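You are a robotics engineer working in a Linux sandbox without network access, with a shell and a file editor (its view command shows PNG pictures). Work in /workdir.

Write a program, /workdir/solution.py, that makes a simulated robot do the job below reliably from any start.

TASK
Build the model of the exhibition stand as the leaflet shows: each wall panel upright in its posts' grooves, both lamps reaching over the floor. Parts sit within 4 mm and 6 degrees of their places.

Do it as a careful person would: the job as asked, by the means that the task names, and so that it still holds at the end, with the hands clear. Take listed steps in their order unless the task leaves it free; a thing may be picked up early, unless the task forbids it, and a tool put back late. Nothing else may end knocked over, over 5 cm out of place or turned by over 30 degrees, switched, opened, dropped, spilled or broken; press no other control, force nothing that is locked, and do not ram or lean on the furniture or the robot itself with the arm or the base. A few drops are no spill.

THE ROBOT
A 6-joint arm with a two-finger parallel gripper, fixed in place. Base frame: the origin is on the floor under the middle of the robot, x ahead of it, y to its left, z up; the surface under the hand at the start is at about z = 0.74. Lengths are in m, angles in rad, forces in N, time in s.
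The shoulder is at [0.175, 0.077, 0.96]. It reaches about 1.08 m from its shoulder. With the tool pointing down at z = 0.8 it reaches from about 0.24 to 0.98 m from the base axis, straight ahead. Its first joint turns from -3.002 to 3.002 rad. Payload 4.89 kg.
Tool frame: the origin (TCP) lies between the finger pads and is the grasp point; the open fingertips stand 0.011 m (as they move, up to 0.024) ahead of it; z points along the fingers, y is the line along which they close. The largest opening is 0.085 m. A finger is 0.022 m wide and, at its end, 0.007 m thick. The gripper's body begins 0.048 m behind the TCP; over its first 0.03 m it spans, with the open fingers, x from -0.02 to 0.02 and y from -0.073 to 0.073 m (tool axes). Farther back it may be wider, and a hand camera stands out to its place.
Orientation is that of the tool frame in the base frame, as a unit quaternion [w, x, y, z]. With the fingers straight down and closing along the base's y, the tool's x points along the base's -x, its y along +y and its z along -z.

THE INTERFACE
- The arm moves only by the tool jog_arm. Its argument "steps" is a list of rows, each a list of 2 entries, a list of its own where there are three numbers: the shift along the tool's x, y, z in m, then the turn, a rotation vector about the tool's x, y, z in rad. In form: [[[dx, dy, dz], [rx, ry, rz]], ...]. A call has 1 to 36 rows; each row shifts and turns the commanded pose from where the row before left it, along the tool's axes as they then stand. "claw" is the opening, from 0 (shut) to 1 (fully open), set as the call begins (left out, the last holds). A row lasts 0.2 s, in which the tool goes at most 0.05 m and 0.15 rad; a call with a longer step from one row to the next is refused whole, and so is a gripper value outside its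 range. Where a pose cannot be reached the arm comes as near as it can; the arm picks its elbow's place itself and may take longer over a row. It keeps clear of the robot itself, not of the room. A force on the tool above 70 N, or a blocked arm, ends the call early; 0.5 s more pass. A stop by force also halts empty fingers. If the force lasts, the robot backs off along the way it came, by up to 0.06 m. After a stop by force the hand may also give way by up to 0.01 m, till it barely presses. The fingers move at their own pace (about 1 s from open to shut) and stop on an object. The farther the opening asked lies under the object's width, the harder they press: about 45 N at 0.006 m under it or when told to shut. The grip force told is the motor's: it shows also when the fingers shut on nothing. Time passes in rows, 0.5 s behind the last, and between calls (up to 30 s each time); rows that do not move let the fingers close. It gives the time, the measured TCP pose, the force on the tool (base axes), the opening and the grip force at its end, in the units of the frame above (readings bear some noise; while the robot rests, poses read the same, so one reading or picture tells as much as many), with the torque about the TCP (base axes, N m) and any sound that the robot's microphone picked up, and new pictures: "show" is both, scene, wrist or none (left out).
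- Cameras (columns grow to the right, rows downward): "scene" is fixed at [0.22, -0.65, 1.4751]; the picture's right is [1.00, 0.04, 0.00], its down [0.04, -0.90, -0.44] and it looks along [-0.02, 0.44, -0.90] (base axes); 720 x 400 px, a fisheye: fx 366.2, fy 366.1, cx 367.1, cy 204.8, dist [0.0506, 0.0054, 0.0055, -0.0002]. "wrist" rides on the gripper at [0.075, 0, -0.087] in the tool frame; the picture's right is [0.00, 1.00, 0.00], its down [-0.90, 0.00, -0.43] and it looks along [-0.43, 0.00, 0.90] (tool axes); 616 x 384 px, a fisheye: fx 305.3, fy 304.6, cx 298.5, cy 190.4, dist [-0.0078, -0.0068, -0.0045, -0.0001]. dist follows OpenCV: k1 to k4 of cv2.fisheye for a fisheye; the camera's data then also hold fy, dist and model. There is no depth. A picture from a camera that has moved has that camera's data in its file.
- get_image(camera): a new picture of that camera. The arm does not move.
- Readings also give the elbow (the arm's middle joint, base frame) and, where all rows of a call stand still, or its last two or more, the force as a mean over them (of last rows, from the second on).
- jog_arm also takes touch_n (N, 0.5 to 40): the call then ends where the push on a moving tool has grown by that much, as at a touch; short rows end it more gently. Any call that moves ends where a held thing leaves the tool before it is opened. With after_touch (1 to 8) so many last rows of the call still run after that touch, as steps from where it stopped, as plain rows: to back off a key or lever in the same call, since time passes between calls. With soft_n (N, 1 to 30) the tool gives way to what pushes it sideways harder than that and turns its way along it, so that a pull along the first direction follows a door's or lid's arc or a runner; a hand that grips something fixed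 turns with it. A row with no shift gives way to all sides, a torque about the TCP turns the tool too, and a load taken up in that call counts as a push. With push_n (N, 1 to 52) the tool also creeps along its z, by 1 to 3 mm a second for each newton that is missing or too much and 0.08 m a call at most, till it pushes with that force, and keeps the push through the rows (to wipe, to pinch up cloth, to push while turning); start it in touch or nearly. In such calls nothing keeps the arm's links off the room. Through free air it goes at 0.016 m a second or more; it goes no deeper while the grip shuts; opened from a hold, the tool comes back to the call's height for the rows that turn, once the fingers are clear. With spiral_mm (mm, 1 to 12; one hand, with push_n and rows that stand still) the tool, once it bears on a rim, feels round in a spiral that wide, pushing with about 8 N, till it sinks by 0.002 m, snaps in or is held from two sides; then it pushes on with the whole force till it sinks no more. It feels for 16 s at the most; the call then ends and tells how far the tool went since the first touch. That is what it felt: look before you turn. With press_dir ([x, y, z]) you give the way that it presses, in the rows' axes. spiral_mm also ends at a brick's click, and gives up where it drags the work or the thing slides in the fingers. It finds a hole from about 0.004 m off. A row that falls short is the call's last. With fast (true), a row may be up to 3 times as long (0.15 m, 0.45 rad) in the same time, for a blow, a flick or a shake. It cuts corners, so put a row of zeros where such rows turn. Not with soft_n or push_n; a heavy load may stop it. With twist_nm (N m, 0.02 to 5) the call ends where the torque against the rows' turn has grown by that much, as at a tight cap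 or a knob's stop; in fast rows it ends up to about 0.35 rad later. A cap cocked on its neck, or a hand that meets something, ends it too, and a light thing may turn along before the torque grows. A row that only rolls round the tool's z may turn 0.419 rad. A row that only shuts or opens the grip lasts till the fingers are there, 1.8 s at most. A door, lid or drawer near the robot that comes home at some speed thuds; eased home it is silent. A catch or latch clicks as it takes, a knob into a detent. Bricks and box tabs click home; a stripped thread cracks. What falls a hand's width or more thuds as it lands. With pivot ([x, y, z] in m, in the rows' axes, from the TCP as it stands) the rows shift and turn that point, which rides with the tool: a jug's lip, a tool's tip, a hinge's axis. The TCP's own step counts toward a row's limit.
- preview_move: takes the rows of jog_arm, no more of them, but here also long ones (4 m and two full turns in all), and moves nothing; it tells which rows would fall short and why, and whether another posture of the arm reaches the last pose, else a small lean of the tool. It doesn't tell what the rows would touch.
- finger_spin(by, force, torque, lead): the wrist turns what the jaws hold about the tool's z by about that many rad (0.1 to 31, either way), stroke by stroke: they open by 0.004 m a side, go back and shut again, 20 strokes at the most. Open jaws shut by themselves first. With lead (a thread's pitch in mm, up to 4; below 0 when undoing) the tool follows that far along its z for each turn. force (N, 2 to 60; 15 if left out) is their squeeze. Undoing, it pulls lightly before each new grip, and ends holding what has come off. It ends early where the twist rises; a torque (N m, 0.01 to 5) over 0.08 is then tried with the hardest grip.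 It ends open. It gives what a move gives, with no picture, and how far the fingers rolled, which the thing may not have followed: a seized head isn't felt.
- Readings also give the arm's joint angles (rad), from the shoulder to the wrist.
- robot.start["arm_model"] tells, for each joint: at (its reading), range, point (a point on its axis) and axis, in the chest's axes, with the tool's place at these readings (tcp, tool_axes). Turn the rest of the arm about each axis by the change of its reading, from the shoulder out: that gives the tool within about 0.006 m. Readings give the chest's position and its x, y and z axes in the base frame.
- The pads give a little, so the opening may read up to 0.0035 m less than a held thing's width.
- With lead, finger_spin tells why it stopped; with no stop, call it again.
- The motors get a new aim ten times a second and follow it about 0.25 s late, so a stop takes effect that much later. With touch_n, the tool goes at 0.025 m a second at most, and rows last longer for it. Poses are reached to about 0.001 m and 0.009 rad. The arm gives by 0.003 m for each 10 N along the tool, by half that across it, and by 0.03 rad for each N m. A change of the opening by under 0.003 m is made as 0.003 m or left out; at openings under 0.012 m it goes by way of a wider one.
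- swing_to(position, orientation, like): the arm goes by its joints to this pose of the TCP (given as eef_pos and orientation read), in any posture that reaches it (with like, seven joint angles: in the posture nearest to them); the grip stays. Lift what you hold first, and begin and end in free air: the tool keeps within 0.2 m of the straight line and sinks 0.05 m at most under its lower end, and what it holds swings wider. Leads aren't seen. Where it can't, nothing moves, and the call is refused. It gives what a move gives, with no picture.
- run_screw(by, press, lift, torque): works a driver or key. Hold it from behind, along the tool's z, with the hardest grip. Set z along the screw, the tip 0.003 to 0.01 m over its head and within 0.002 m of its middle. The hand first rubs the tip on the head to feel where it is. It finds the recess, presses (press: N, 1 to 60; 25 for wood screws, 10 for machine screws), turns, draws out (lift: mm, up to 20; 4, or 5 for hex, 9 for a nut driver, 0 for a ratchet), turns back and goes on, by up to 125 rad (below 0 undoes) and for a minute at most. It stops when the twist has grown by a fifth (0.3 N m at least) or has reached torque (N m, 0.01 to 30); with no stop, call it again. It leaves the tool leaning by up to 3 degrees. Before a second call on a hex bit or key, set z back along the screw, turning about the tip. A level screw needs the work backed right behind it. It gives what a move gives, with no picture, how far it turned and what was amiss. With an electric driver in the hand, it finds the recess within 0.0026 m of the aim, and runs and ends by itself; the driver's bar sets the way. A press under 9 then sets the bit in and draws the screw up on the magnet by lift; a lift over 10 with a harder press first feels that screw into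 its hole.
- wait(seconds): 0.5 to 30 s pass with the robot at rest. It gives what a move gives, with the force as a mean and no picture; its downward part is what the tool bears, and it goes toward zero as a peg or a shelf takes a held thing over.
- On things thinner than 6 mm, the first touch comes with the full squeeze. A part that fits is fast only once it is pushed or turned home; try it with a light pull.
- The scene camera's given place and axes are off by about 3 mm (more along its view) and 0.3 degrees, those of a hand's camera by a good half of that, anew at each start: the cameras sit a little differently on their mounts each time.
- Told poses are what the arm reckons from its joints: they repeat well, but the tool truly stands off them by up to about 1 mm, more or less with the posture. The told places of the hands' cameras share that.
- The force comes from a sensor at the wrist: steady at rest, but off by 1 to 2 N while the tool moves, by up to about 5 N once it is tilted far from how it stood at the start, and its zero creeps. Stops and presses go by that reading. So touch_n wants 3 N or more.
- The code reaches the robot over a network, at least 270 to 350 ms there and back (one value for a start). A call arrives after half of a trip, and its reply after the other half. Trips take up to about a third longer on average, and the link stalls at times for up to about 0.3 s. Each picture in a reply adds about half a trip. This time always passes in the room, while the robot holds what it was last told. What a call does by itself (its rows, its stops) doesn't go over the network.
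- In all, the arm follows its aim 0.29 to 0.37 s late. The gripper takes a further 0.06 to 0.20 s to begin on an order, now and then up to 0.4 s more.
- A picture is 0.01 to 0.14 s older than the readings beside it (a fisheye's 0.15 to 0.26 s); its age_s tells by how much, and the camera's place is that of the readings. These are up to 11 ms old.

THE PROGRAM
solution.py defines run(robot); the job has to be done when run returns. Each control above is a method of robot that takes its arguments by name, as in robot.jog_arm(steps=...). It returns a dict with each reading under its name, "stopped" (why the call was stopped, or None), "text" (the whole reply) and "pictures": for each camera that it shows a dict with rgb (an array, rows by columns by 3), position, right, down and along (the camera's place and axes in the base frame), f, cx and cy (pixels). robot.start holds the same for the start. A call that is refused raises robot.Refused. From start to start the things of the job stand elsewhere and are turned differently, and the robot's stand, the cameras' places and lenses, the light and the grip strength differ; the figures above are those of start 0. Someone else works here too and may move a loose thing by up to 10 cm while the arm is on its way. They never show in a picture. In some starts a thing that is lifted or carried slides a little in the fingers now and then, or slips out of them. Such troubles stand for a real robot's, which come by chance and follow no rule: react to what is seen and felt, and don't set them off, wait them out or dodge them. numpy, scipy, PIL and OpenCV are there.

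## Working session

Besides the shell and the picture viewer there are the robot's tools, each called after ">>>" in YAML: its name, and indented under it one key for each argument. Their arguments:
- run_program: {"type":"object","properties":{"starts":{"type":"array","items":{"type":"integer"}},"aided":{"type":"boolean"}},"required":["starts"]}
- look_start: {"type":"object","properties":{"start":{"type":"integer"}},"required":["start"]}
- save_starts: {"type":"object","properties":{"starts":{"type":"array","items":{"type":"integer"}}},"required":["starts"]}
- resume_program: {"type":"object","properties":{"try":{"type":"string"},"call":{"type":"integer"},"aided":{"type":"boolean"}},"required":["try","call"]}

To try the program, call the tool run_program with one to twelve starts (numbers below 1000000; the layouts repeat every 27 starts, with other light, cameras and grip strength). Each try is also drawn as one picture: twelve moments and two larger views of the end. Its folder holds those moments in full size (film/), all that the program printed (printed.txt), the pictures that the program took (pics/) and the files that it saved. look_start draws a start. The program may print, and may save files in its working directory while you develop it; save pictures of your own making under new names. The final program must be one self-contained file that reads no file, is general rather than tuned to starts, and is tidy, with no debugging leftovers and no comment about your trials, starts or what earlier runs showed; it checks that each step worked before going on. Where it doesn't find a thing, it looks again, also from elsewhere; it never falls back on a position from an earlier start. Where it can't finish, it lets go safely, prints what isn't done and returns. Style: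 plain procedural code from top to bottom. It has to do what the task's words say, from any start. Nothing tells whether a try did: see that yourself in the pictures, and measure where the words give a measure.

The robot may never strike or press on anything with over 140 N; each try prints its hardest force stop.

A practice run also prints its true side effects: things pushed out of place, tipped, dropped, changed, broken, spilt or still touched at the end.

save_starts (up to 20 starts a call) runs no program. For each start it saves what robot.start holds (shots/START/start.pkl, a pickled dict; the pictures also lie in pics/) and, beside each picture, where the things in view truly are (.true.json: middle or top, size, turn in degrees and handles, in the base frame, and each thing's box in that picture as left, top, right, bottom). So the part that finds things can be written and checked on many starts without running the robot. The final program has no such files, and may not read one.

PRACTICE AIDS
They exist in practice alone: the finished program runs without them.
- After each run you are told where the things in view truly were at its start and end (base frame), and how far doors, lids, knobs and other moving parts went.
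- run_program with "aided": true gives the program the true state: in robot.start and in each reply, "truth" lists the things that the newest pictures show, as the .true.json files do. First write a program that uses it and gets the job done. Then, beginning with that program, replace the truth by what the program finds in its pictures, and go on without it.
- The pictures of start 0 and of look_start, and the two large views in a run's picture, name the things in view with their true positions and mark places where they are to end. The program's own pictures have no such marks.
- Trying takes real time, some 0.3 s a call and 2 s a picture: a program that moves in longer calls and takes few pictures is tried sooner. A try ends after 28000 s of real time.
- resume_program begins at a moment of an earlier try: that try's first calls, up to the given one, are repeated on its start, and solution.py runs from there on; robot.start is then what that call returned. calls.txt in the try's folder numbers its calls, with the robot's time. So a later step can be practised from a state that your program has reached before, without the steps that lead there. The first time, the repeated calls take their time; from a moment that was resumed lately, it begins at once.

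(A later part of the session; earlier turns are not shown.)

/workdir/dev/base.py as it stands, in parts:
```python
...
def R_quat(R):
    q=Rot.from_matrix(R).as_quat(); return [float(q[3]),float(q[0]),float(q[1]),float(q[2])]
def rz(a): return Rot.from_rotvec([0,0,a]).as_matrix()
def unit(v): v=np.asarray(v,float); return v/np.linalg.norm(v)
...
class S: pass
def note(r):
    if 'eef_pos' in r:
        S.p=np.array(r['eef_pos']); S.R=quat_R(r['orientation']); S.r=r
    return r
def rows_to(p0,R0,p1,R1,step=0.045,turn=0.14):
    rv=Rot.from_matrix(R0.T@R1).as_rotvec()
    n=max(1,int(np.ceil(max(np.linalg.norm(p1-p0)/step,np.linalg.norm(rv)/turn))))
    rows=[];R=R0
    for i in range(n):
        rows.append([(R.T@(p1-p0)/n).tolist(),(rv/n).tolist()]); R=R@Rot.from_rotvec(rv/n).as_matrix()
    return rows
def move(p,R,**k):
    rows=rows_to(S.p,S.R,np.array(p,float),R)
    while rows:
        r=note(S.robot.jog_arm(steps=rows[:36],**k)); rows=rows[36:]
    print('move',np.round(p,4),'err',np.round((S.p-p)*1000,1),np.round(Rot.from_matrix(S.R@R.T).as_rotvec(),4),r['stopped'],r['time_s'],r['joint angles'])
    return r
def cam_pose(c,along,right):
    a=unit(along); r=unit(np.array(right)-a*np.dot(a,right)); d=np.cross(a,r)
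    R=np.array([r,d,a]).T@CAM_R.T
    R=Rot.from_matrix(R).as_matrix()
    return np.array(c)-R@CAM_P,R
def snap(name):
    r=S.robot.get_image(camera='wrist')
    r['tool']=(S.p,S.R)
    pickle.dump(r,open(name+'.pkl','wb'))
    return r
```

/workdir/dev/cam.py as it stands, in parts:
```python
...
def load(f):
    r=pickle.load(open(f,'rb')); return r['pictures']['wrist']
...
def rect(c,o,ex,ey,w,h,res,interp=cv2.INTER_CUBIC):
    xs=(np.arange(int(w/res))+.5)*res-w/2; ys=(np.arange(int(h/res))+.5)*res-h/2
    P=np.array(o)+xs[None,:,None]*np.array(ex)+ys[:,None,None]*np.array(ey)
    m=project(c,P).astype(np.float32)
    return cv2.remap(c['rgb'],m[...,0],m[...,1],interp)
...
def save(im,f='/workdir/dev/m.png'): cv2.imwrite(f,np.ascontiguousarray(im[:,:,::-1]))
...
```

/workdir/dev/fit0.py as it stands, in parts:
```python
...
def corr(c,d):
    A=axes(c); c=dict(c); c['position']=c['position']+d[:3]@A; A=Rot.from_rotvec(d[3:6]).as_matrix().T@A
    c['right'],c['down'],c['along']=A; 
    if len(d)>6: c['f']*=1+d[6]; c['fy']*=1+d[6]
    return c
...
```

```bash
cd /workdir; head -32 runs/007_start10/printed.txt | cut -c1-150
```

```text
move [0.4738 0.4031 1.    ] err [-0.3 -0.3 -0.3] [ 0.0008 -0.0018 -0.0032] None 2.3 [0.538, 0.22, 0.0, 1.698, 1.92, 1.571, -0.244]
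[0, 0, 0] [0, 0, 0] -> [0.  0.  0.1] [0. 0. 0.] [0.538, 0.22, 0.0, 1.698, 1.918, 1.571, -0.244] [-0.7, 0.5, 0.7] 3.4
[0, 0, 0] [0, 0, 0] -> [0. 0. 0.] [-1.  2. -0.] [0.538, 0.22, 0.0, 1.698, 1.918, 1.571, -0.244] [-1.0, 0.5, 0.9] 4.6
[0.2, 0, 0] [0, 0, 0] -> [0. 0. 0.] [0. 0. 0.] [0.538, 0.22, 0.0, 1.698, 1.918, 1.571, -0.244] [-0.8, 0.1, 0.5] 5.8
[0.2, 0, 0] [0, 0, 0] -> [0. 0. 0.] [ 1. -2.  0.] [0.538, 0.22, 0.0, 1.698, 1.918, 1.571, -0.244] [-0.9, 0.4, 0.9] 7.1
[0.2, 0, 0] [0, 0, 0] -> [0. 0. 0.] [-1.  2. -0.] [0.538, 0.22, 0.0, 1.698, 1.918, 1.571, -0.244] [-1.0, 0.4, 1.1] 8.3
[0.2, 0, 0] [0, 0, 0] -> [ 1.2 -0.6  0. ] [ 1. -2.  0.] [0.536, 0.216, 0.0, 1.702, 1.92, 1.571, -0.246] [-0.6, 1.1, 1.1] 9.5
[0.2, 0, 0] [0, 0, 0] -> [0. 0. 0.] [-1.  2. -0.] [0.536, 0.216, 0.0, 1.702, 1.92, 1.571, -0.246] [-0.4, 1.1, 1.2] 10.7
[0.2, 0, 0] [0, 0, 0] -> [0. 0. 0.] [ 1. -2.  0.] [0.536, 0.216, 0.0, 1.702, 1.92, 1.571, -0.246] [-0.3, 1.2, 1.2] 11.9
[0.2, 0, 0] [0, 0, 0] -> [0. 0. 0.] [-1.  2. -0.] [0.536, 0.216, 0.0, 1.702, 1.92, 1.571, -0.246] [-0.4, 1.3, 1.3] 13.1
[0.2, 0, 0] [0, 0, 0] -> [0. 0. 0.] [0. 0. 0.] [0.536, 0.216, 0.0, 1.702, 1.92, 1.571, -0.246] [-0.4, 1.1, 1.4] 14.3
[-0.5, 0, 0] [0, 0, 0] -> [0. 0. 0.] [0. 0. 0.] [0.536, 0.216, 0.0, 1.702, 1.92, 1.571, -0.246] [-0.6, 1.3, 1.3] 15.6
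[-0.5, 0, 0] [0, 0, 0] -> [0. 0. 0.] [0. 0. 0.] [0.536, 0.216, 0.0, 1.702, 1.92, 1.571, -0.246] [-0.7, 1.0, 1.2] 16.8
[-0.5, 0, 0] [0, 0, 0] -> [-1.  -0.1  0. ] [0. 0. 0.] [0.536, 0.22, 0.0, 1.698, 1.918, 1.571, -0.246] [-0.1, 0.5, 0.8] 18.0
[-0.5, 0, 0] [0, 0, 0] -> [-0.4  0.9  0. ] [0. 0. 0.] [0.538, 0.22, 0.0, 1.698, 1.918, 1.571, -0.244] [-0.6, 0.5, 0.6] 19.2
[-0.5, 0, 0] [0, 0, 0] -> [-0.8 -0.3  0.2] [0. 0. 0.] [0.538, 0.222, 0.0, 1.695, 1.918, 1.571, -0.244] [-0.6, 0.8, 1.1] 20.4
[-0.5, 0, 0] [0, 0, 0] -> [0. 0. 0.] [0. 0. 0.] [0.538, 0.222, 0.0, 1.695, 1.918, 1.571, -0.244] [-0.7, 0.8, 1.2] 21.7
[0, 0.5, 0] [0, 0, 0] -> [0. 0. 0.] [0. 0. 0.] [0.538, 0.222, 0.0, 1.695, 1.918, 1.571, -0.244] [-0.7, 0.7, 1.1] 23.0
[0, 0.5, 0] [0, 0, 0] -> [-0.3  1.  -0.1] [0. 0. 0.] [0.539, 0.223, 0.0, 1.695, 1.918, 1.571, -0.243] [-0.6, 0.8, 0.6] 24.2
[0, 0.5, 0] [0, 0, 0] -> [0. 0. 0.] [0. 0. 0.] [0.539, 0.223, 0.0, 1.695, 1.918, 1.571, -0.243] [-0.8, 0.6, 1.1] 25.4
[0, 0.5, 0] [0, 0, 0] -> [-0.4  0.8 -0.2] [0. 0. 0.] [0.541, 0.223, 0.0, 1.693, 1.918, 1.571, -0.241] [-0.3, 0.5, 0.8] 26.6
[0, 0.5, 0] [0, 0, 0] -> [0. 0. 0.] [ 1. -2.  0.] [0.541, 0.223, 0.0, 1.693, 1.918, 1.571, -0.241] [-0.5, 0.6, 0.5] 27.8
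[0, 0.5, 0] [0, 0, 0] -> [-0.1  1.   0.2] [-1.  2. -0.] [0.543, 0.223, 0.0, 1.693, 1.918, 1.571, -0.239] [-1.1, 0.6, 0.7] 29.0
[0, 2, 0] [0, 0, 0] -> [ 0.4  2.  -0.2] [ 1. -2.  0.] [0.546, 0.223, 0.0, 1.695, 1.918, 1.571, -0.236] [-0.9, 1.2, 0.7] 30.3
[0, 2, 0] [0, 0, 0] -> [-0.5  2.1 -0. ] [-1.  2. -0.] [0.55, 0.225, 0.0, 1.693, 1.918, 1.571, -0.232] [-0.7, 0.7, 0.5] 31.5
[0, 2, 0] [0, 0, 0] -> [ 0.3  2.1 -0.8] [ 1. -2.  0.] [0.553, 0.223, 0.0, 1.691, 1.916, 1.571, -0.229] [-0.7, 0.4, -0.2] 32.7
[0, -2, 0] [0, 0, 0] -> [ 0.7 -2.3  0.2] [0. 0. 0.] [0.55, 0.222, 0.0, 1.695, 1.916, 1.571, -0.234] [0.3, 0.6, 0.4] 34.5
[0, -2, 0] [0, 0, 0] -> [-0.4 -2.1  0.3] [0. 0. 0.] [0.546, 0.222, 0.0, 1.693, 1.916, 1.571, -0.236] [-0.1, 0.4, 0.4] 36.3
[0, -2, 0] [0, 0, 0] -> [-0.4 -1.8 -0.2] [0. 0. 0.] [0.543, 0.223, 0.0, 1.691, 1.916, 1.571, -0.239] [-0.4, 1.0, -0.1] 38.1
[0, 0, 10] [0, 0, 0] -> [-0.2 -0.3  9.6] [-1.  2. -0.] [0.543, 0.232, 0.0, 1.709, 1.941, 1.571, -0.239] [0.6, 0.6, 0.3] 39.7
[0, 0, 10] [0, 0, 0] -> [ 0.   0.  10.4] [0. 0. 0.] [0.543, 0.241, 0.0, 1.724, 1.967, 1.571, -0.239] [0.2, 0.8, 1.2] 41.3
[0, 0, 10] [0, 0, 0] -> [ 0.   0.1 10. ] [0. 0. 0.] [0.543, 0.25, 0.0, 1.74, 1.991, 1.571, -0.239] [0.4, 0.9, 0.2] 42.9
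```

```bash
cd /workdir; cat dev/base.py > solution.py; cat >> solution.py <<'EOF'
def run(robot):
    S.robot=robot; note(robot.start)
    B=rz(np.radians(-45)); u,v,z=B.T
    def P(a,b,c): return B@np.array([a,b,c])
    R=np.array([-v,-u,-z]).T
    p=P(0.05,0.62,1.0)
    r=note(robot.swing_to(position=p.tolist(),orientation=R_quat(R))); print(r['text'])
    log=[]; C=[p.copy(),R.copy()]
    def jog(rows,tag):
        for d,w in rows:
            C[0]=C[0]+C[1]@np.array(d)*1e-3; C[1]=C[1]@Rot.from_rotvec(np.array(w)*1e-3).as_matrix()
        r=note(robot.jog_arm(steps=[[list(np.array(d)*1e-3),list(np.array(w)*1e-3)] for d,w in rows],show='wrist'))
        c=r['pictures']['wrist']
        log.append((tag,C[0].copy(),C[1].copy(),S.p,S.R,c['position'],np.array([c['right'],c['down'],c['along']]),r['elbow'],r['joint angles']))
    Z=[0,0,0]; rng=np.random.default_rng(0)
    jog([(Z,Z)],'z')
    for i in range(10): jog([([0.3,0,0],Z)],'x')
    for i in range(10): jog([([0,0,0.3],Z)],'zz')
    for i in range(10): jog([(rng.normal(size=3)*3,rng.normal(size=3)*3),([0,0,-8],Z),([0,0,8],Z)],'bounce')
    for i in range(10): jog([(rng.normal(size=3)*3,rng.normal(size=3)*3),(Z,[0,0,60]),(Z,[0,0,-60])],'twist')
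    pickle.dump(log,open('log.pkl','wb'))
    for k,(c,t) in enumerate([(P(-0.1,0.62,1.0),np.array([0.1,0.1,1.3]))]):
        h=unit(np.array([-1,-0.8,0])); 
        p,R=cam_pose(P(0.1,0.62,1.05),h,np.cross(h,z)*-1)
        for tilt in (0.5,0.8,1.1):
            R=np.array([-v,-u,-z]).T@Rot.from_rotvec([0,tilt,0]).as_matrix()
            r=move(P(0.05,0.6,1.0),R); print(r['text'][-300:]); snap(f'mast{tilt}')
EOF
```

```text
(no output)
```

>>> run_program:
  starts: [10]

```text
start 10: the program ran to its end; ended at 74 s after 48 calls; force stops 0; side effects: none; picture: runs/008_start10/film.png
truly, at the start (base frame, m): model floor middle [0.515, 0.424, 0.754], turned -38.0 degrees; grooved post middle [0.703, 0.237, 0.821], turned -45.0 degrees; grooved post middle [0.739, 0.202, 0.821], turned -45.0 degrees; grooved post middle [0.739, 0.273, 0.821], turned -45.0 degrees; grooved post middle [0.774, 0.237, 0.821], turned -45.0 degrees; grooved post middle [0.774, 0.308, 0.821], turned -45.0 degrees; grooved post middle [0.81, 0.273, 0.821], turned -45.0 degrees; white wall panel middle [0.242, 0.553, 0.804], turned -45.0 degrees; orange wall panel middle [0.284, 0.595, 0.804], turned -45.0 degrees; teal wall panel middle [0.326, 0.638, 0.804], turned -45.0 degrees; purple wall panel middle [0.366, 0.678, 0.804], turned -45.0 degrees; model counter middle [0.712, 0.093, 0.766], turned 141.0 degrees; model plinth middle [0.679, 0.542, 0.765], turned 141.0 degrees; model tower middle [0.779, 0.421, 0.778], turned -175.0 degrees; model table middle [0.879, 0.133, 0.769], turned -1.0 degrees; fascia beam middle [0.342, 0.325, 0.751], turned -41.0 degrees
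truly, at the end (base frame, m): model floor middle [0.515, 0.424, 0.754], turned -38.0 degrees; grooved post middle [0.703, 0.237, 0.821], turned -45.0 degrees; grooved post middle [0.739, 0.202, 0.821], turned -45.0 degrees; grooved post middle [0.739, 0.273, 0.821], turned -45.0 degrees; grooved post middle [0.774, 0.237, 0.821], turned -45.0 degrees; grooved post middle [0.774, 0.308, 0.821], turned -45.0 degrees; grooved post middle [0.81, 0.273, 0.821], turned -45.0 degrees; white wall panel middle [0.242, 0.553, 0.804], turned -45.0 degrees; orange wall panel middle [0.284, 0.595, 0.804], turned -45.0 degrees; teal wall panel middle [0.326, 0.638, 0.804], turned -45.0 degrees; purple wall panel middle [0.366, 0.678, 0.804], turned -45.0 degrees; model counter middle [0.712, 0.093, 0.766], turned 141.0 degrees; model plinth middle [0.679, 0.542, 0.765], turned 141.0 degrees; model table middle [0.879, 0.133, 0.769], turned -1.0 degrees; fascia beam middle [0.342, 0.325, 0.751], turned -41.0 degrees; model lamp middle [0.858, 0.203, 0.751], turned 131.0 degrees
time_s: 1.8
eef_pos: [0.4739, 0.4032, 0.9995]
orientation: [-0.003, -0.382, 0.924, 0.0]
contact_force: [-0.1, 0.8, 1.5]
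ft_torque: [-0.07, -0.02, 0.0]
grip_width: 0.0853
finger_force: 0.1
joint angles: [0.538, 0.223, 0.0, 1.691, 1.911, 1.571, -0.246]
elbow: [0.1369, 0.0541, 1.3743]
chest position: [-0.0001, -0.0001, 0.96]
chest axes: [[1.0, 0.0, -0.0001], [0.0, 1.0, 0.0], [0.0001, 0.0, 1.0]]
move [0.4596 0.3889 1.    ] err [-0.4  0.5  0.7] [ 0.0007 -0.0029  0.0009] None 68.4 [0.576, 0.457, 0.0, 1.321, 1.292, 1.672, -0.185]
 0.04]
grip_width: 0.0853
finger_force: 0.0
joint angles: [0.576, 0.457, 0.0, 1.321, 1.292, 1.672, -0.185]
elbow: [0.2139, 0.108, 1.341]
joints allow a turn about the tool's z of: [3.142, -2.793]
chest position: [-0.0002, -0.0002, 0.96]
chest axes: [[1.0, 0.0, 0.0], [0.0, 1.0, 0.0], [0.0, 0.0, 1.0]]
move [0.4596 0.3889 1.    ] err [ 0.6 -0.5 -1.4] [0.002  0.0012 0.0001] None 70.7 [0.59, 0.66, 0.0, 1.058, 0.927, 1.709, -0.14]
3]
grip_width: 0.0853
finger_force: 0.0
joint angles: [0.59, 0.66, 0.0, 1.058, 0.927, 1.709, -0.14]
elbow: [0.273, 0.1509, 1.296]
joints allow a turn about the tool's z of: [3.142, -2.793]
chest position: [-0.0001, -0.0002, 0.96]
chest axes: [[1.0, 0.0, -0.0001], [0.0, 1.0, 0.0], [0.0001, 0.0, 1.0]]
move [0.4596 0.3889 1.    ] err [-0.6  0.3  0.9] [-0.0027 -0.0013 -0.0013] None 72.8 [0.602, 0.873, 0.0, 0.787, 0.564, 1.735, -0.082]
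0.01]
grip_width: 0.0853
finger_force: 0.1
joint angles: [0.602, 0.873, 0.0, 0.787, 0.564, 1.735, -0.082]
elbow: [0.324, 0.1901, 1.2328]
joints allow a turn about the tool's z of: [3.142, -2.967]
chest position: [-0.0002, -0.0002, 0.96]
chest axes: [[1.0, 0.0, 0.0], [0.0, 1.0, 0.0], [0.0, 0.0, 1.0]]
```

```bash
cd /workdir/dev; cat > kin.py <<'EOF'
import numpy as np, pickle
from scipy.spatial.transform import Rotation as Rot
def fk(m,q):
    R=np.eye(3);t=np.zeros(3)
    for i in range(7):
        a=np.array(m['axis'][i]);p=np.array(m['point'][i])
        if not a.any(): continue
        Ri=Rot.from_rotvec(a/np.linalg.norm(a)*(q[i]-m['at'][i])).as_matrix()
        t=t+R@(p-Ri@p);R=R@Ri
    return t+R@m['tcp']+[0,0,0.96],R@Rot.from_matrix(np.array(m['tool_axes']).T).as_matrix()
def ikn(m,p,R,q):
    q=np.array(q,float)
    def e(q):
        a,b=fk(m,q);return np.r_[a-p,Rot.from_matrix(b@R.T).as_rotvec()]
    for k in range(5):
        r=e(q);J=np.stack([(e(q+1e-6*d)-r)/1e-6 for d in np.eye(7)],1);q-=np.linalg.pinv(J)@r
    return q
EOF
python3 -c "
from kin import *
from cam import *
np.set_printoptions(suppress=True,linewidth=200)
m=pickle.load(open('../shots/10/start.pkl','rb'))['arm_model']
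L=pickle.load(open('../runs/008_start10/log.pkl','rb'))
M=np.mean([l[6]@l[4] for l in L],0); M=Rot.from_matrix(M).as_matrix(); print(M)
print(np.mean([l[4].T@(l[5]-l[3]) for l in L],0))
for tag,cp,cR,p,R,pos,A,el,q in L:
    R2=Rot.from_matrix(A.T@M).as_matrix()
    qa=ikn(m,p,R2,q);qc=ikn(m,cp,cR,q)
    print(tag,(cR.T@(p-cp)*1e3).round(1),(Rot.from_matrix(cR.T@R2).as_rotvec()*1e3).round(1),np.degrees(qa)[[0,1,3,4,5,6]].round(2),np.degrees(qa-qc)[[0,1,3,4,5,6]].round(2))
ims=[load(f'../runs/008_start10/mast{k}.pkl')['rgb'] for k in (0.8,1.1)]
save(np.hstack(ims))
"
```

```text
[[ 0.00134746  0.99999829 -0.00126278]
 [-0.90255639  0.00067244 -0.43057115]
 [-0.43056957  0.0017199   0.90255575]]
[ 0.07603697 -0.00030678 -0.08658964]
z [0.  0.1 0.4] [-1.3  2.2  3.5] [ 30.81  12.7   97.08 109.64  89.96 -13.98] [-0.01  0.08 -0.07 -0.14 -0.04  0.19]
x [-0.3  0.1  0.4] [-1.3  2.3  3.5] [ 30.81  12.71  97.08 109.64  89.96 -13.98] [-0.    0.12 -0.12 -0.15 -0.04  0.2 ]
x [-0.6  0.1  0.4] [-1.3  2.3  3.5] [ 30.81  12.71  97.08 109.64  89.96 -13.99] [ 0.    0.16 -0.17 -0.16 -0.04  0.2 ]
x [-0.   0.4  0.3] [-1.2  2.1  3.7] [ 30.82  12.58  97.22 109.67  89.96 -13.97] [ 0.02  0.07 -0.08 -0.14 -0.04  0.23]
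x [-0.2  0.4  0.3] [-1.2  2.1  3.6] [ 30.82  12.57  97.24 109.67  89.96 -13.97] [ 0.02  0.1  -0.11 -0.15 -0.04  0.23]
x [-0.5  0.4  0.3] [-1.2  2.1  3.6] [ 30.82  12.57  97.24 109.67  89.96 -13.97] [ 0.03  0.14 -0.16 -0.16 -0.04  0.24]
x [ 0.3 -0.4  0.4] [-1.3  1.9  3.5] [ 30.71  12.43  97.43 109.74  89.95 -14.09] [-0.07  0.04 -0.02 -0.1  -0.04  0.13]
x [-0.  -0.4  0.4] [-1.3  2.   3.4] [ 30.71  12.43  97.43 109.73  89.96 -14.09] [-0.06  0.08 -0.07 -0.12 -0.04  0.14]
x [-0.3 -0.4  0.4] [-1.2  2.   3.4] [ 30.71  12.43  97.43 109.73  89.96 -14.09] [-0.05  0.12 -0.12 -0.13 -0.04  0.15]
x [0.3 0.1 0.4] [-1.3  1.8  3.7] [ 30.74  12.3   97.59 109.78  89.95 -14.05] [-0.02  0.03 -0.   -0.09 -0.05  0.19]
x [-0.   0.1  0.4] [-1.3  1.9  3.7] [ 30.74  12.31  97.58 109.76  89.95 -14.05] [-0.01  0.07 -0.06 -0.12 -0.04  0.2 ]
zz [-0.   0.1  0.1] [-1.4  2.   3.6] [ 30.74  12.31  97.58 109.76  89.95 -14.05] [-0.01  0.06 -0.09 -0.16 -0.05  0.2 ]
zz [-0.   0.1 -0.2] [-1.4  2.   3.6] [ 30.74  12.31  97.58 109.76  89.95 -14.05] [-0.01  0.05 -0.12 -0.21 -0.05  0.2 ]
zz [-0.   0.1 -0.5] [-1.3  1.9  3.7] [ 30.74  12.31  97.58 109.76  89.95 -14.05] [-0.01  0.03 -0.15 -0.25 -0.04  0.2 ]
zz [-0.2  0.1  0.5] [-1.3  2.4  3.6] [ 30.74  12.4   97.66 109.91  89.96 -14.05] [-0.    0.11 -0.1  -0.14 -0.04  0.2 ]
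zz [-0.2  0.1  0.1] [-1.2  2.3  3.6] [ 30.74  12.39  97.66 109.9   89.96 -14.05] [-0.    0.09 -0.13 -0.19 -0.04  0.2 ]
zz [-0.2  0.1 -0.2] [-1.3  2.4  3.6] [ 30.74  12.39  97.66 109.9   89.96 -14.05] [-0.01  0.08 -0.17 -0.24 -0.04  0.2 ]
zz [ 0.1 -0.1  0.4] [-1.3  1.8  3.8] [ 30.72  12.38  97.82 110.08  89.95 -14.06] [-0.03  0.05 -0.04 -0.1  -0.05  0.19]
zz [ 0.2  0.  -0.1] [-1.4  1.7  3.8] [ 30.72  12.36  97.81 110.06  89.95 -14.06] [-0.03  0.02 -0.07 -0.17 -0.05  0.19]
zz [ 0.2  0.  -0.4] [-1.3  1.7  3.8] [ 30.72  12.36  97.82 110.06  89.95 -14.06] [-0.02  0.   -0.09 -0.21 -0.05  0.19]
zz [-0.1  0.   0.3] [-1.   2.   3.6] [ 30.74  12.46  97.85 110.17  89.97 -14.05] [-0.01  0.08 -0.09 -0.14 -0.03  0.2 ]
bounce [-0.2 -0.2 -0.1] [-1.5  3.8  2.4] [ 30.67  12.49  98.03 110.39  89.96 -14.13] [-0.03  0.12 -0.23 -0.34 -0.03  0.11]
bounce [ 0.1  0.4 -0. ] [2.5 5.3 2.3] [ 30.91  11.83  98.56 110.26  89.97 -13.89] [ 0.13  0.13 -0.23 -0.37  0.21  0.26]
bounce [ 0.1 -0.1  0. ] [-0.5 -0.4  3.3] [ 30.79  12.37  97.4  109.99  89.58 -14.  ] [-0.03 -0.02  0.04  0.03 -0.03  0.16]
bounce [ 0.1 -0.2 -0.6] [-4.6  1.8  2.2] [ 31.07  12.16  97.5  109.87  89.58 -13.73] [-0.12 -0.   -0.13 -0.29 -0.23  0.01]
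bounce [-0.5  0.3 -0.1] [-1.8  3.1  1.8] [ 31.09  11.8   97.67 109.68  89.58 -13.69] [ 0.01  0.14 -0.25 -0.31 -0.06  0.12]
bounce [-0.4  0.1 -0. ] [-3.3  2.5  0.6] [ 31.08  12.17  97.15 109.53  89.59 -13.71] [-0.05  0.12 -0.2  -0.27 -0.15 -0.01]
bounce [-0.3  0.   0. ] [ 3.3 -0.6 -4.2] [ 31.31  12.35  97.45 110.54  90.12 -13.49] [ 0.08  0.02 -0.    0.1   0.18 -0.16]
bounce [-0.1 -0.2 -0.2] [1.8 4.2 0.5] [ 31.42  12.07  97.73 110.    90.1  -12.77] [ 0.05  0.12 -0.24 -0.34  0.15  0.08]
bounce [-0.2 -0.6 -0.2] [-3.1  0.5 -1.1] [ 31.43  11.31  98.87 110.48  89.58 -12.75] [-0.13  0.02 -0.08 -0.13 -0.17 -0.19]
bounce [-0.1 -0.1  0.4] [-5.1  4.5  1.3] [ 31.69  11.93  98.4  110.61  89.59 -12.46] [-0.1   0.15 -0.21 -0.37 -0.23 -0.03]
twist [-0.4  0.2  0.2] [-1.9 -4.5  2.2] [ 31.4   12.16  99.03 111.93  89.58 -12.74] [-0.04 -0.06  0.17  0.34 -0.16  0.09]
twist [0.2 0.1 0.1] [3.  3.7 3.1] [ 31.67  11.79  99.63 111.67  89.59 -12.31] [ 0.1   0.08 -0.15 -0.23  0.21  0.28]
twist [-0.9  0.1 -0.3] [-2.5  3.1  2.6] [ 31.2   11.71 100.54 112.53  89.03 -12.64] [-0.01  0.18 -0.33 -0.36 -0.1   0.14]
twist [-0.4  0.1  0.3] [-0.1  4.3 -2.1] [ 31.81  11.71 100.72 112.72  89.06 -12.49] [ 0.04  0.19 -0.26 -0.31  0.05 -0.08]
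twist [-0.3  0.  -0.2] [-2.7  3.1  2.5] [ 32.09  12.18 100.39 113.06  89.09 -11.65] [-0.04  0.11 -0.22 -0.33 -0.12  0.1 ]
twist [-0.7 -0.1  0.2] [0.1 2.2 3.4] [ 32.59  12.3  100.09 112.91  89.13 -10.93] [ 0.01  0.15 -0.2  -0.17  0.03  0.2 ]
twist [-0.5 -0.4 -0.1] [-0.4 -1.3 -1.5] [ 32.24  11.92  99.91 112.41  88.84 -11.39] [-0.05  0.03 -0.03  0.07 -0.04 -0.13]
twist [-0.  -0.3  0.6] [3.1 1.7 4.5] [ 31.92  12.1  100.19 112.81  88.83 -11.25] [ 0.05  0.08 -0.03 -0.01  0.19  0.31]
twist [-0.   0.3  0. ] [ 3.3  2.2 -0.4] [ 32.25  12.87  98.85 112.24  88.86 -11.17] [ 0.12  0.07 -0.11 -0.12  0.21  0.1 ]
twist [-0.2 -0.5 -0. ] [ 1.  -0.2  4.1] [ 31.91  12.83  99.57 112.9   88.85 -11.06] [-0.03  0.02 -0.01  0.02  0.05  0.21]
```

View /workdir/dev/m.png

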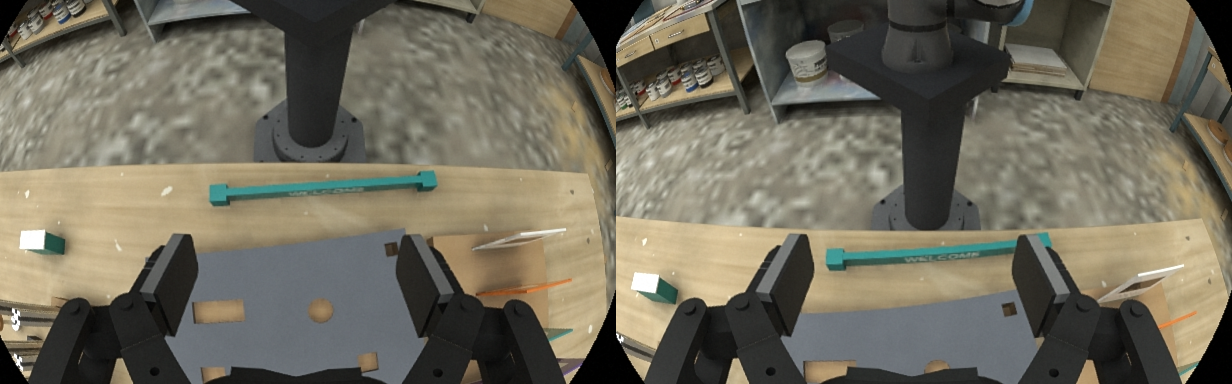

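```bash
cd /workdir
cat dev/base.py > solution.py; cat >> solution.py <<'EOF'
Z=[0,0,0]
def jog(rows,**k):
    r=note(S.robot.jog_arm(steps=rows,**k)); return r
def shift(d,n=1,**k):
    return jog([[(S.R.T@np.array(d)/n).tolist(),Z]]*n,**k)
def go(p,R,**k):
    for i in range(2):
        rows=rows_to(S.p,S.R,np.array(p,float),R)
        r=jog(rows,**k)
        if np.abs(S.p-p).max()<0.0006: break
    return r
def show(tag,r): print(tag,r['eef_pos'],r['contact_force'],r['ft_torque'],r['grip_width'],r['finger_force'],r['stopped'],r['time_s'])
def run(robot):
    S.robot=robot; note(robot.start)
    B=rz(np.radians(-135)); u,v,z=B.T
    def P(a,b,c): return B@np.array([a,b,c])
    FR=rz(np.radians(-148.76)); F=lambda a,b,c: np.array([0.4206,-0.41006,0])+FR@np.array([a,b,c])
    R=np.array([-v,-u,-z]).T; R2=np.array([-FR[:,1],-FR[:,0],-z]).T
    go(P(0.2303,0.5665,0.96),R,claw=0.4)
    show('down',go(P(0.2303,0.5665,0.88),R)); snap('g0')
    show('grip',jog([[Z,Z]],claw=0)); snap('g1')
    show('lift',shift([0,0,0.05],5)); snap('g2')
    go(P(0.2303,0.5,0.95),R)
    go(F(0.138,-0.092,0.93),R2); snap('g3')
    zt=0.768+0.136
    log=[]
    for k,(dx,dy) in enumerate([(0,0),(1,0),(2,0),(-1,0),(-2,0),(0,1),(0,2),(0,-1),(0,-2),(1,1),(-1,-1),(1,-1),(-1,1)]):
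        go(F(0.138+dx*1e-3,-0.092+dy*1e-3,zt+0.002),R2)
        c=snap(f'h{k}')
        r=shift([0,0,-0.009],3,touch_n=5)
        print(dx,dy,'at',np.round(FR.T@(S.p-F(0.138,-0.092,zt))*1e3,1),r['contact_force'],r['ft_torque'],r['stopped'])
        snap(f'i{k}')
        shift([0,0,zt+0.003-S.p[2]],2)
    go(F(0.1405,-0.090,zt+0.002),R2)
    r=jog([[Z,Z]]*3,push_n=10,spiral_mm=5); print(r['text']); print(np.round(FR.T@(S.p-F(0.138,-0.092,zt))*1e3,1)); snap('j0')
    show('open',jog([[Z,Z]],claw=0.4)); snap('j1')
    shift([0,0,0.06],3); snap('j2')
EOF
```

```text
(no output)
```

>>> run_program:
  starts: [0]

```text
start 0: the program ran to its end; ended at 102 s after 87 calls; force stops 0; side effects: none; picture: runs/009_start0/film.png
truly, at the start (base frame, m): model floor middle [0.42, -0.409, 0.754], turned -149.0 degrees; grooved post middle [0.237, -0.562, 0.821], turned -135.0 degrees; grooved post middle [0.202, -0.597, 0.821], turned -135.0 degrees; grooved post middle [0.272, -0.597, 0.821], turned -135.0 degrees; grooved post middle [0.237, -0.633, 0.821], turned -135.0 degrees; grooved post middle [0.308, -0.633, 0.821], turned -135.0 degrees; grooved post middle [0.272, -0.668, 0.821], turned -135.0 degrees; white wall panel middle [0.553, -0.1, 0.804], turned -135.0 degrees; orange wall panel middle [0.595, -0.143, 0.804], turned -135.0 degrees; teal wall panel middle [0.638, -0.185, 0.804], turned -135.0 degrees; purple wall panel middle [0.678, -0.225, 0.804], turned -135.0 degrees; model counter middle [0.052, -0.652, 0.766], turned 25.0 degrees; model plinth middle [0.391, -0.717, 0.765], turned 29.0 degrees; model tower middle [0.181, -0.492, 0.778], turned 121.0 degrees; model table middle [0.216, -0.75, 0.769], turned 48.0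 degrees; fascia beam middle [0.231, -0.306, 0.751], turned -131.0 degrees
truly, at the end (base frame, m): model floor middle [0.42, -0.409, 0.754], turned -149.0 degrees; grooved post middle [0.254, -0.402, 0.823], turned -149.0 degrees; grooved post middle [0.202, -0.597, 0.821], turned -135.0 degrees; grooved post middle [0.272, -0.597, 0.821], turned -135.0 degrees; grooved post middle [0.237, -0.633, 0.821], turned -135.0 degrees; grooved post middle [0.308, -0.633, 0.821], turned -135.0 degrees; grooved post middle [0.272, -0.668, 0.821], turned -135.0 degrees; white wall panel middle [0.553, -0.1, 0.804], turned -135.0 degrees; orange wall panel middle [0.595, -0.143, 0.804], turned -135.0 degrees; teal wall panel middle [0.638, -0.185, 0.804], turned -135.0 degrees; purple wall panel middle [0.678, -0.225, 0.804], turned -135.0 degrees; model counter middle [0.052, -0.652, 0.766], turned 25.0 degrees; model plinth middle [0.391, -0.717, 0.765], turned 29.0 degrees; model tower middle [0.184, -0.488, 0.778], turned 135.0 degrees; model table middle [0.216, -0.75, 0.769], turned 48.0 degrees; fascia beam middle [0.231, -0.306, 0.751], turned -131.0 degrees
commanded pose now lies on the row's line, as far along as the tool got
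-1 0 at [-1.1 -0.7  0.5] [0.5, 0.3, 0.9] [-0.07, 0.05, 0.02] stopped in row 3: the force on the tool changed by as much as was asked; the commanded pose now lies on the row's line, as far along as the tool got
-2 0 at [-2.   0.1  0.6] [0.4, 0.3, 0.3] [-0.05, 0.06, 0.03] stopped in row 3: the force on the tool changed by as much as was asked; the commanded pose now lies on the row's line, as far along as the tool got
0 1 at [-0.3  1.2 -6.6] [0.3, 0.3, -0.1] [-0.03, 0.03, 0.01] None
0 2 at [0.1 1.9 0.6] [0.8, -0.1, 0.4] [-0.01, 0.09, 0.01] stopped in row 3: the force on the tool changed by as much as was asked; the commanded pose now lies on the row's line, as far along as the tool got
0 -1 at [ 0.7 -1.2  0.2] [0.4, 0.0, 0.1] [0.01, 0.05, 0.02] stopped in row 3: the force on the tool changed by as much as was asked; the commanded pose now lies on the row's line, as far along as the tool got
0 -2 at [ 0.1 -1.9  0.3] [-0.2, 0.4, 0.7] [-0.03, -0.06, 0.01] stopped in row 3: the force on the tool changed by as much as was asked; the commanded pose now lies on the row's line, as far along as the tool got
1 1 at [ 0.7  0.8 -6.8] [0.5, 1.5, -0.2] [0.19, 0.06, 0.04] None
-1 -1 at [-0.9 -0.6  0.2] [0.6, -0.1, -0.2] [-0.02, 0.07, 0.0] stopped in row 3: the force on the tool changed by as much as was asked; the commanded pose now lies on the row's line, as far along as the tool got
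1 -1 at [ 1.1 -0.4  0.6] [0.7, 0.2, -0.3] [-0.08, 0.04, -0.01] stopped in row 3: the force on the tool changed by as much as was asked; the commanded pose now lies on the row's line, as far along as the tool got
-1 1 at [-0.3  1.2 -6.9] [0.1, -0.1, -0.1] [-0.02, 0.13, 0.02] None
time_s: 96.7
eef_pos: [0.2567, -0.4036, 0.8821]
orientation: [-0.001, 0.491, 0.871, -0.002]
contact_force: [0.3, 0.2, 1.2]
mean force: [0.33, 0.42, 5.52]
ft_torque: [-0.04, -0.02, 0.01]
grip_width: 0.016
finger_force: 44.7
joint angles: [-1.417, 0.082, 0.0, 2.213, 2.295, 1.576, -0.391]
elbow: [0.072, -0.0332, 1.384]
joints allow a turn about the tool's z of: [3.316, -2.618]
the tool went since the first touch: [0.0021, 0.0023, -0.0222]
chest position: [0.0, 0.0, 0.96]
chest axes: [[1.0, 0.0, 0.0], [0.0, 1.0, 0.0], [0.0, 0.0, 1.0]]
stopped in row 3: it sank and bears again, or is held from two sides; the commanded pose is now the measured one
[ -1.2   1.5 -21.9]
open [0.2567, -0.4036, 0.8822] [0.5, 0.2, 0.3] [-0.02, 0.05, 0.01] 0.034 0.0 None 98.8
```

```bash
cd /workdir; head -8 runs/009_start0/printed.txt | cut -c1-150; cd dev; python3 -c "
from cam import *
n=['g0','g2','h0','i1','i5','j1']
ims=[load(f'../runs/009_start0/{k}.pkl')['rgb'][::-1,::-1] for k in n]
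a=np.vstack([np.hstack([im[:,108:508] for im in ims[:4]])])
b=np.hstack([cv2.resize(im[165:245,277:357],(400,400),interpolation=cv2.INTER_CUBIC) for im in ims[1:5]])
save(np.vstack([a,b]))
"
```

```text
down [0.2377, -0.5635, 0.8803] [0.1, 0.0, 0.4] [-0.01, 0.0, 0.02] 0.0344 0.1 None 3.9
grip [0.2378, -0.5633, 0.8804] [0.3, 0.3, 0.4] [0.0, -0.02, 0.04] 0.016 44.7 None 6.2
lift [0.2378, -0.5634, 0.93] [0.5, 0.0, -0.3] [-0.01, 0.07, -0.01] 0.016 44.6 None 8.8
0 0 at [-0.6  0.2 -6.6] [0.2, 0.5, -0.4] [-0.03, -0.06, 0.03] None
1 0 at [ 0.8  0.5 -6.2] [0.3, 0.1, -0.5] [0.0, 0.02, 0.02] None
2 0 at [3.  0.2 0.4] [0.4, 0.0, 0.9] [0.02, 0.03, 0.01] stopped in row 3: the force on the tool changed by as much as was asked; the commanded pose no
-1 0 at [-1.1 -0.7  0.5] [0.5, 0.3, 0.9] [-0.07, 0.05, 0.02] stopped in row 3: the force on the tool changed by as much as was asked; the commanded po
-2 0 at [-2.   0.1  0.6] [0.4, 0.3, 0.3] [-0.05, 0.06, 0.03] stopped in row 3: the force on the tool changed by as much as was asked; the commanded po
```

View /workdir/dev/m.png

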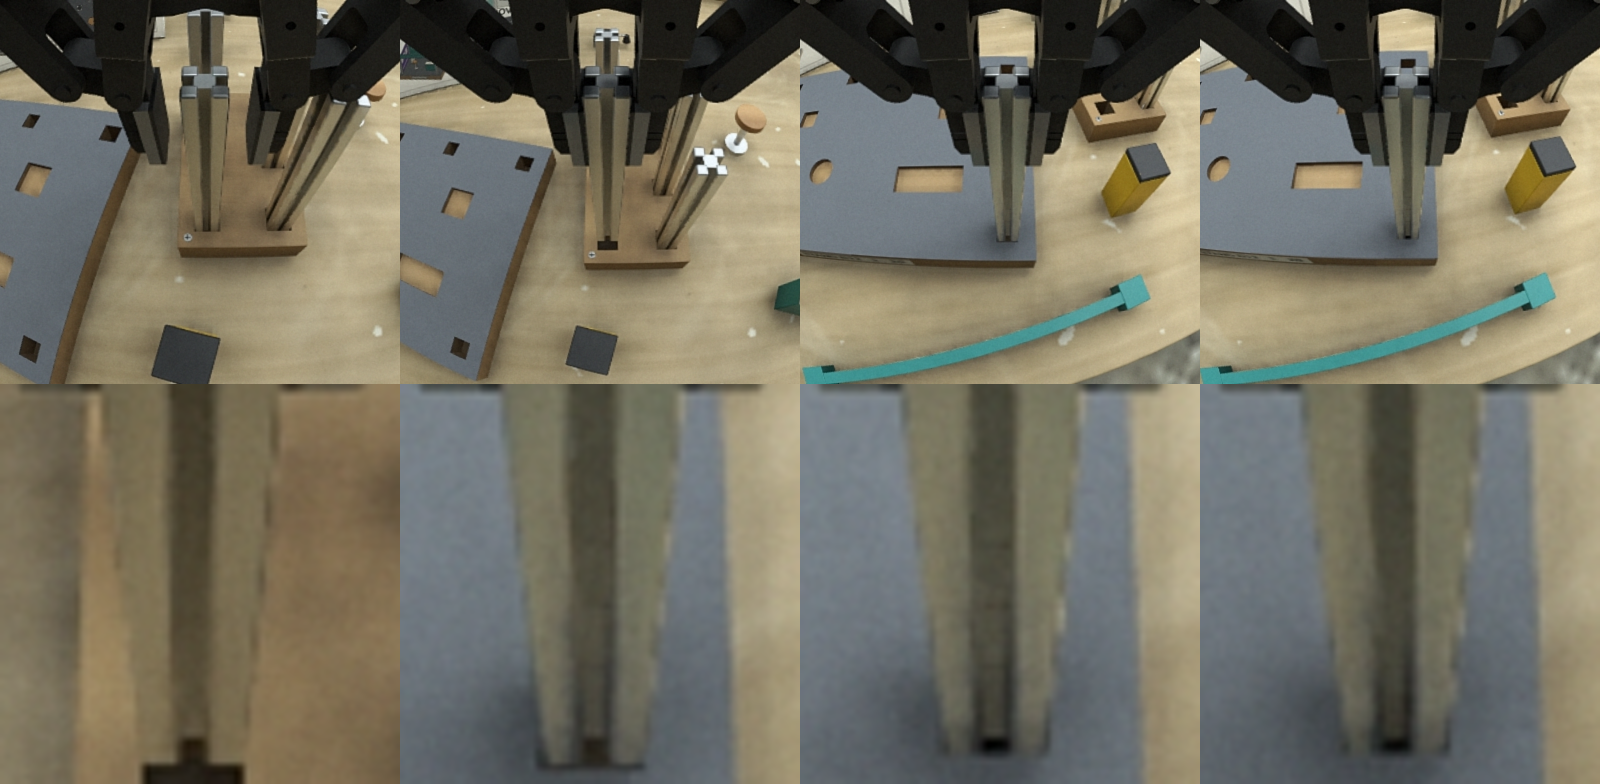

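```bash
cd /workdir
cat dev/base.py > solution.py; cat >> solution.py <<'EOF'
Z=[0,0,0]
def jog(rows,**k):
    r=note(S.robot.jog_arm(steps=rows,**k)); return r
def shift(d,n=1,**k):
    return jog([[(S.R.T@np.array(d)/n).tolist(),Z]]*n,**k)
def go(p,R,**k):
    for i in range(2):
        rows=rows_to(S.p,S.R,np.array(p,float),R)
        r=jog(rows,**k)
        if np.abs(S.p-p).max()<0.0006: break
    return r
def show(tag,r): print(tag,r['eef_pos'],r['contact_force'],r['ft_torque'],r['grip_width'],r['finger_force'],(r['stopped'] or '')[:90],r['time_s'],r.get('the tool went since the first touch'),[l for l in r['text'].split('\n') if 'sound' in l or 'hear' in l])
def run(robot):
    S.robot=robot; note(robot.start)
    B=rz(np.radians(-135)); u,v,z=B.T
    def P(a,b,c): return B@np.array([a,b,c])
    FR=rz(np.radians(-148.76)); F=lambda a,b,c: np.array([0.4206,-0.41006,0])+FR@np.array([a,b,c])
    def D(yaw):
        A=rz(np.radians(yaw)); return np.array([-A[:,1],-A[:,0],-z]).T
    def job(tag,p,yaw,claw,q,yaw2,depth,high=1.07,push=8):
        go([S.p[0],S.p[1],high],S.R); go([p[0],p[1],high],D(yaw),claw=claw)
        go([p[0],p[1],p[2]+0.06],D(yaw)); snap(tag+'0')
        go(p,D(yaw)); snap(tag+'1')
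        show(tag+' grip',jog([[Z,Z]],claw=0))
        go([p[0],p[1],high],D(yaw)); snap(tag+'2'); go([q[0],q[1],high],D(yaw2))
        go(q+z*0.004,D(yaw2)); snap(tag+'3')
        r=shift([0,0,-0.008],3,touch_n=4); show(tag+' touch',r); print('   ',np.round(FR.T@(S.p-q)*1e3,1))
        if r['stopped']:
            show(tag+' spiral',jog([[Z,Z]]*3,push_n=push,spiral_mm=5)); print('   ',np.round(FR.T@(S.p-q)*1e3,1))
        show(tag+' home',shift([0,0,q[2]-depth-0.004-S.p[2]],6,touch_n=8)); print('   ',np.round(FR.T@(S.p-q)*1e3,1)); snap(tag+'4')
        jog([[Z,Z]],claw=claw); shift([0,0,0.06],3); snap(tag+'5')
    E=np.array([0.0006,-0.0011,0]); y=-148.76
    job('tower',np.array([0.181,-0.492,0.810])+E,121-270,0.55,F(0.085+0.0015,0.035,0.768+0.07),y,0.008,high=0.95)
    job('table',np.array([0.216,-0.75,0.800])+E,-170,0.65,F(-0.045,-0.035+0.0015,0.768+0.06),y,0.008,high=1.0)
    for k,(a,b,c,d) in enumerate([(0.2303,0.5665,-0.046,0.092),(0.2803,0.5665,0.046,0.092),(0.2303,0.6165,-0.138,-0.092),(0.2803,0.6165,0.138,-0.092)]):
        job(f'post{k}',P(a,b,0.88),-135,0.4,F(c,d,0.904),y,0.022)
    job('panel',P(-0.3202,0.461,0.856),-135-90,0.3,F(0.001,0.092+0.0015,0.900+0.112),y-90,0.132)
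    job('lamp',np.array([0.026,-0.777,0.768])+E+rz(np.radians(-76))@[0,0.0145,0],-76,0.5,F(0.046+0.001,0.092+0.0015,0.900+0.028),y,0.012,high=0.97)
    job('beam',np.array([0.231,-0.306,0.768])+E,-131-90,0.4,F(0.001,-0.092+0.0015,0.900+0.028),y-90,0.012,high=0.97)
EOF
python3 - <<'EOF'
import sys; sys.path.insert(0,'/workdir/dev')
from cam import *
from fit0 import corr
x=np.load('/workdir/dev/cal0.npy')
ims=[]
for f,o,yaw in (('009_start0/g0',[0.026,-0.777],-76),('004_start0/a4',[0.026,-0.777],-76),('006_start0/n0',[0.445,-0.78],-54)):
    c=corr(load(f'/workdir/runs/{f}.pkl'),x[4:11]); R=rz(np.radians(yaw))
    im=rect(c,[o[0]+0.0006,o[1]-0.0011,0.762],R[:,0],-R[:,1],0.08,0.08,0.0002); im[::50]=255; im[:,::50]=255; ims.append(im)
save(np.hstack(ims))
EOF
```

```text
(no output)
```

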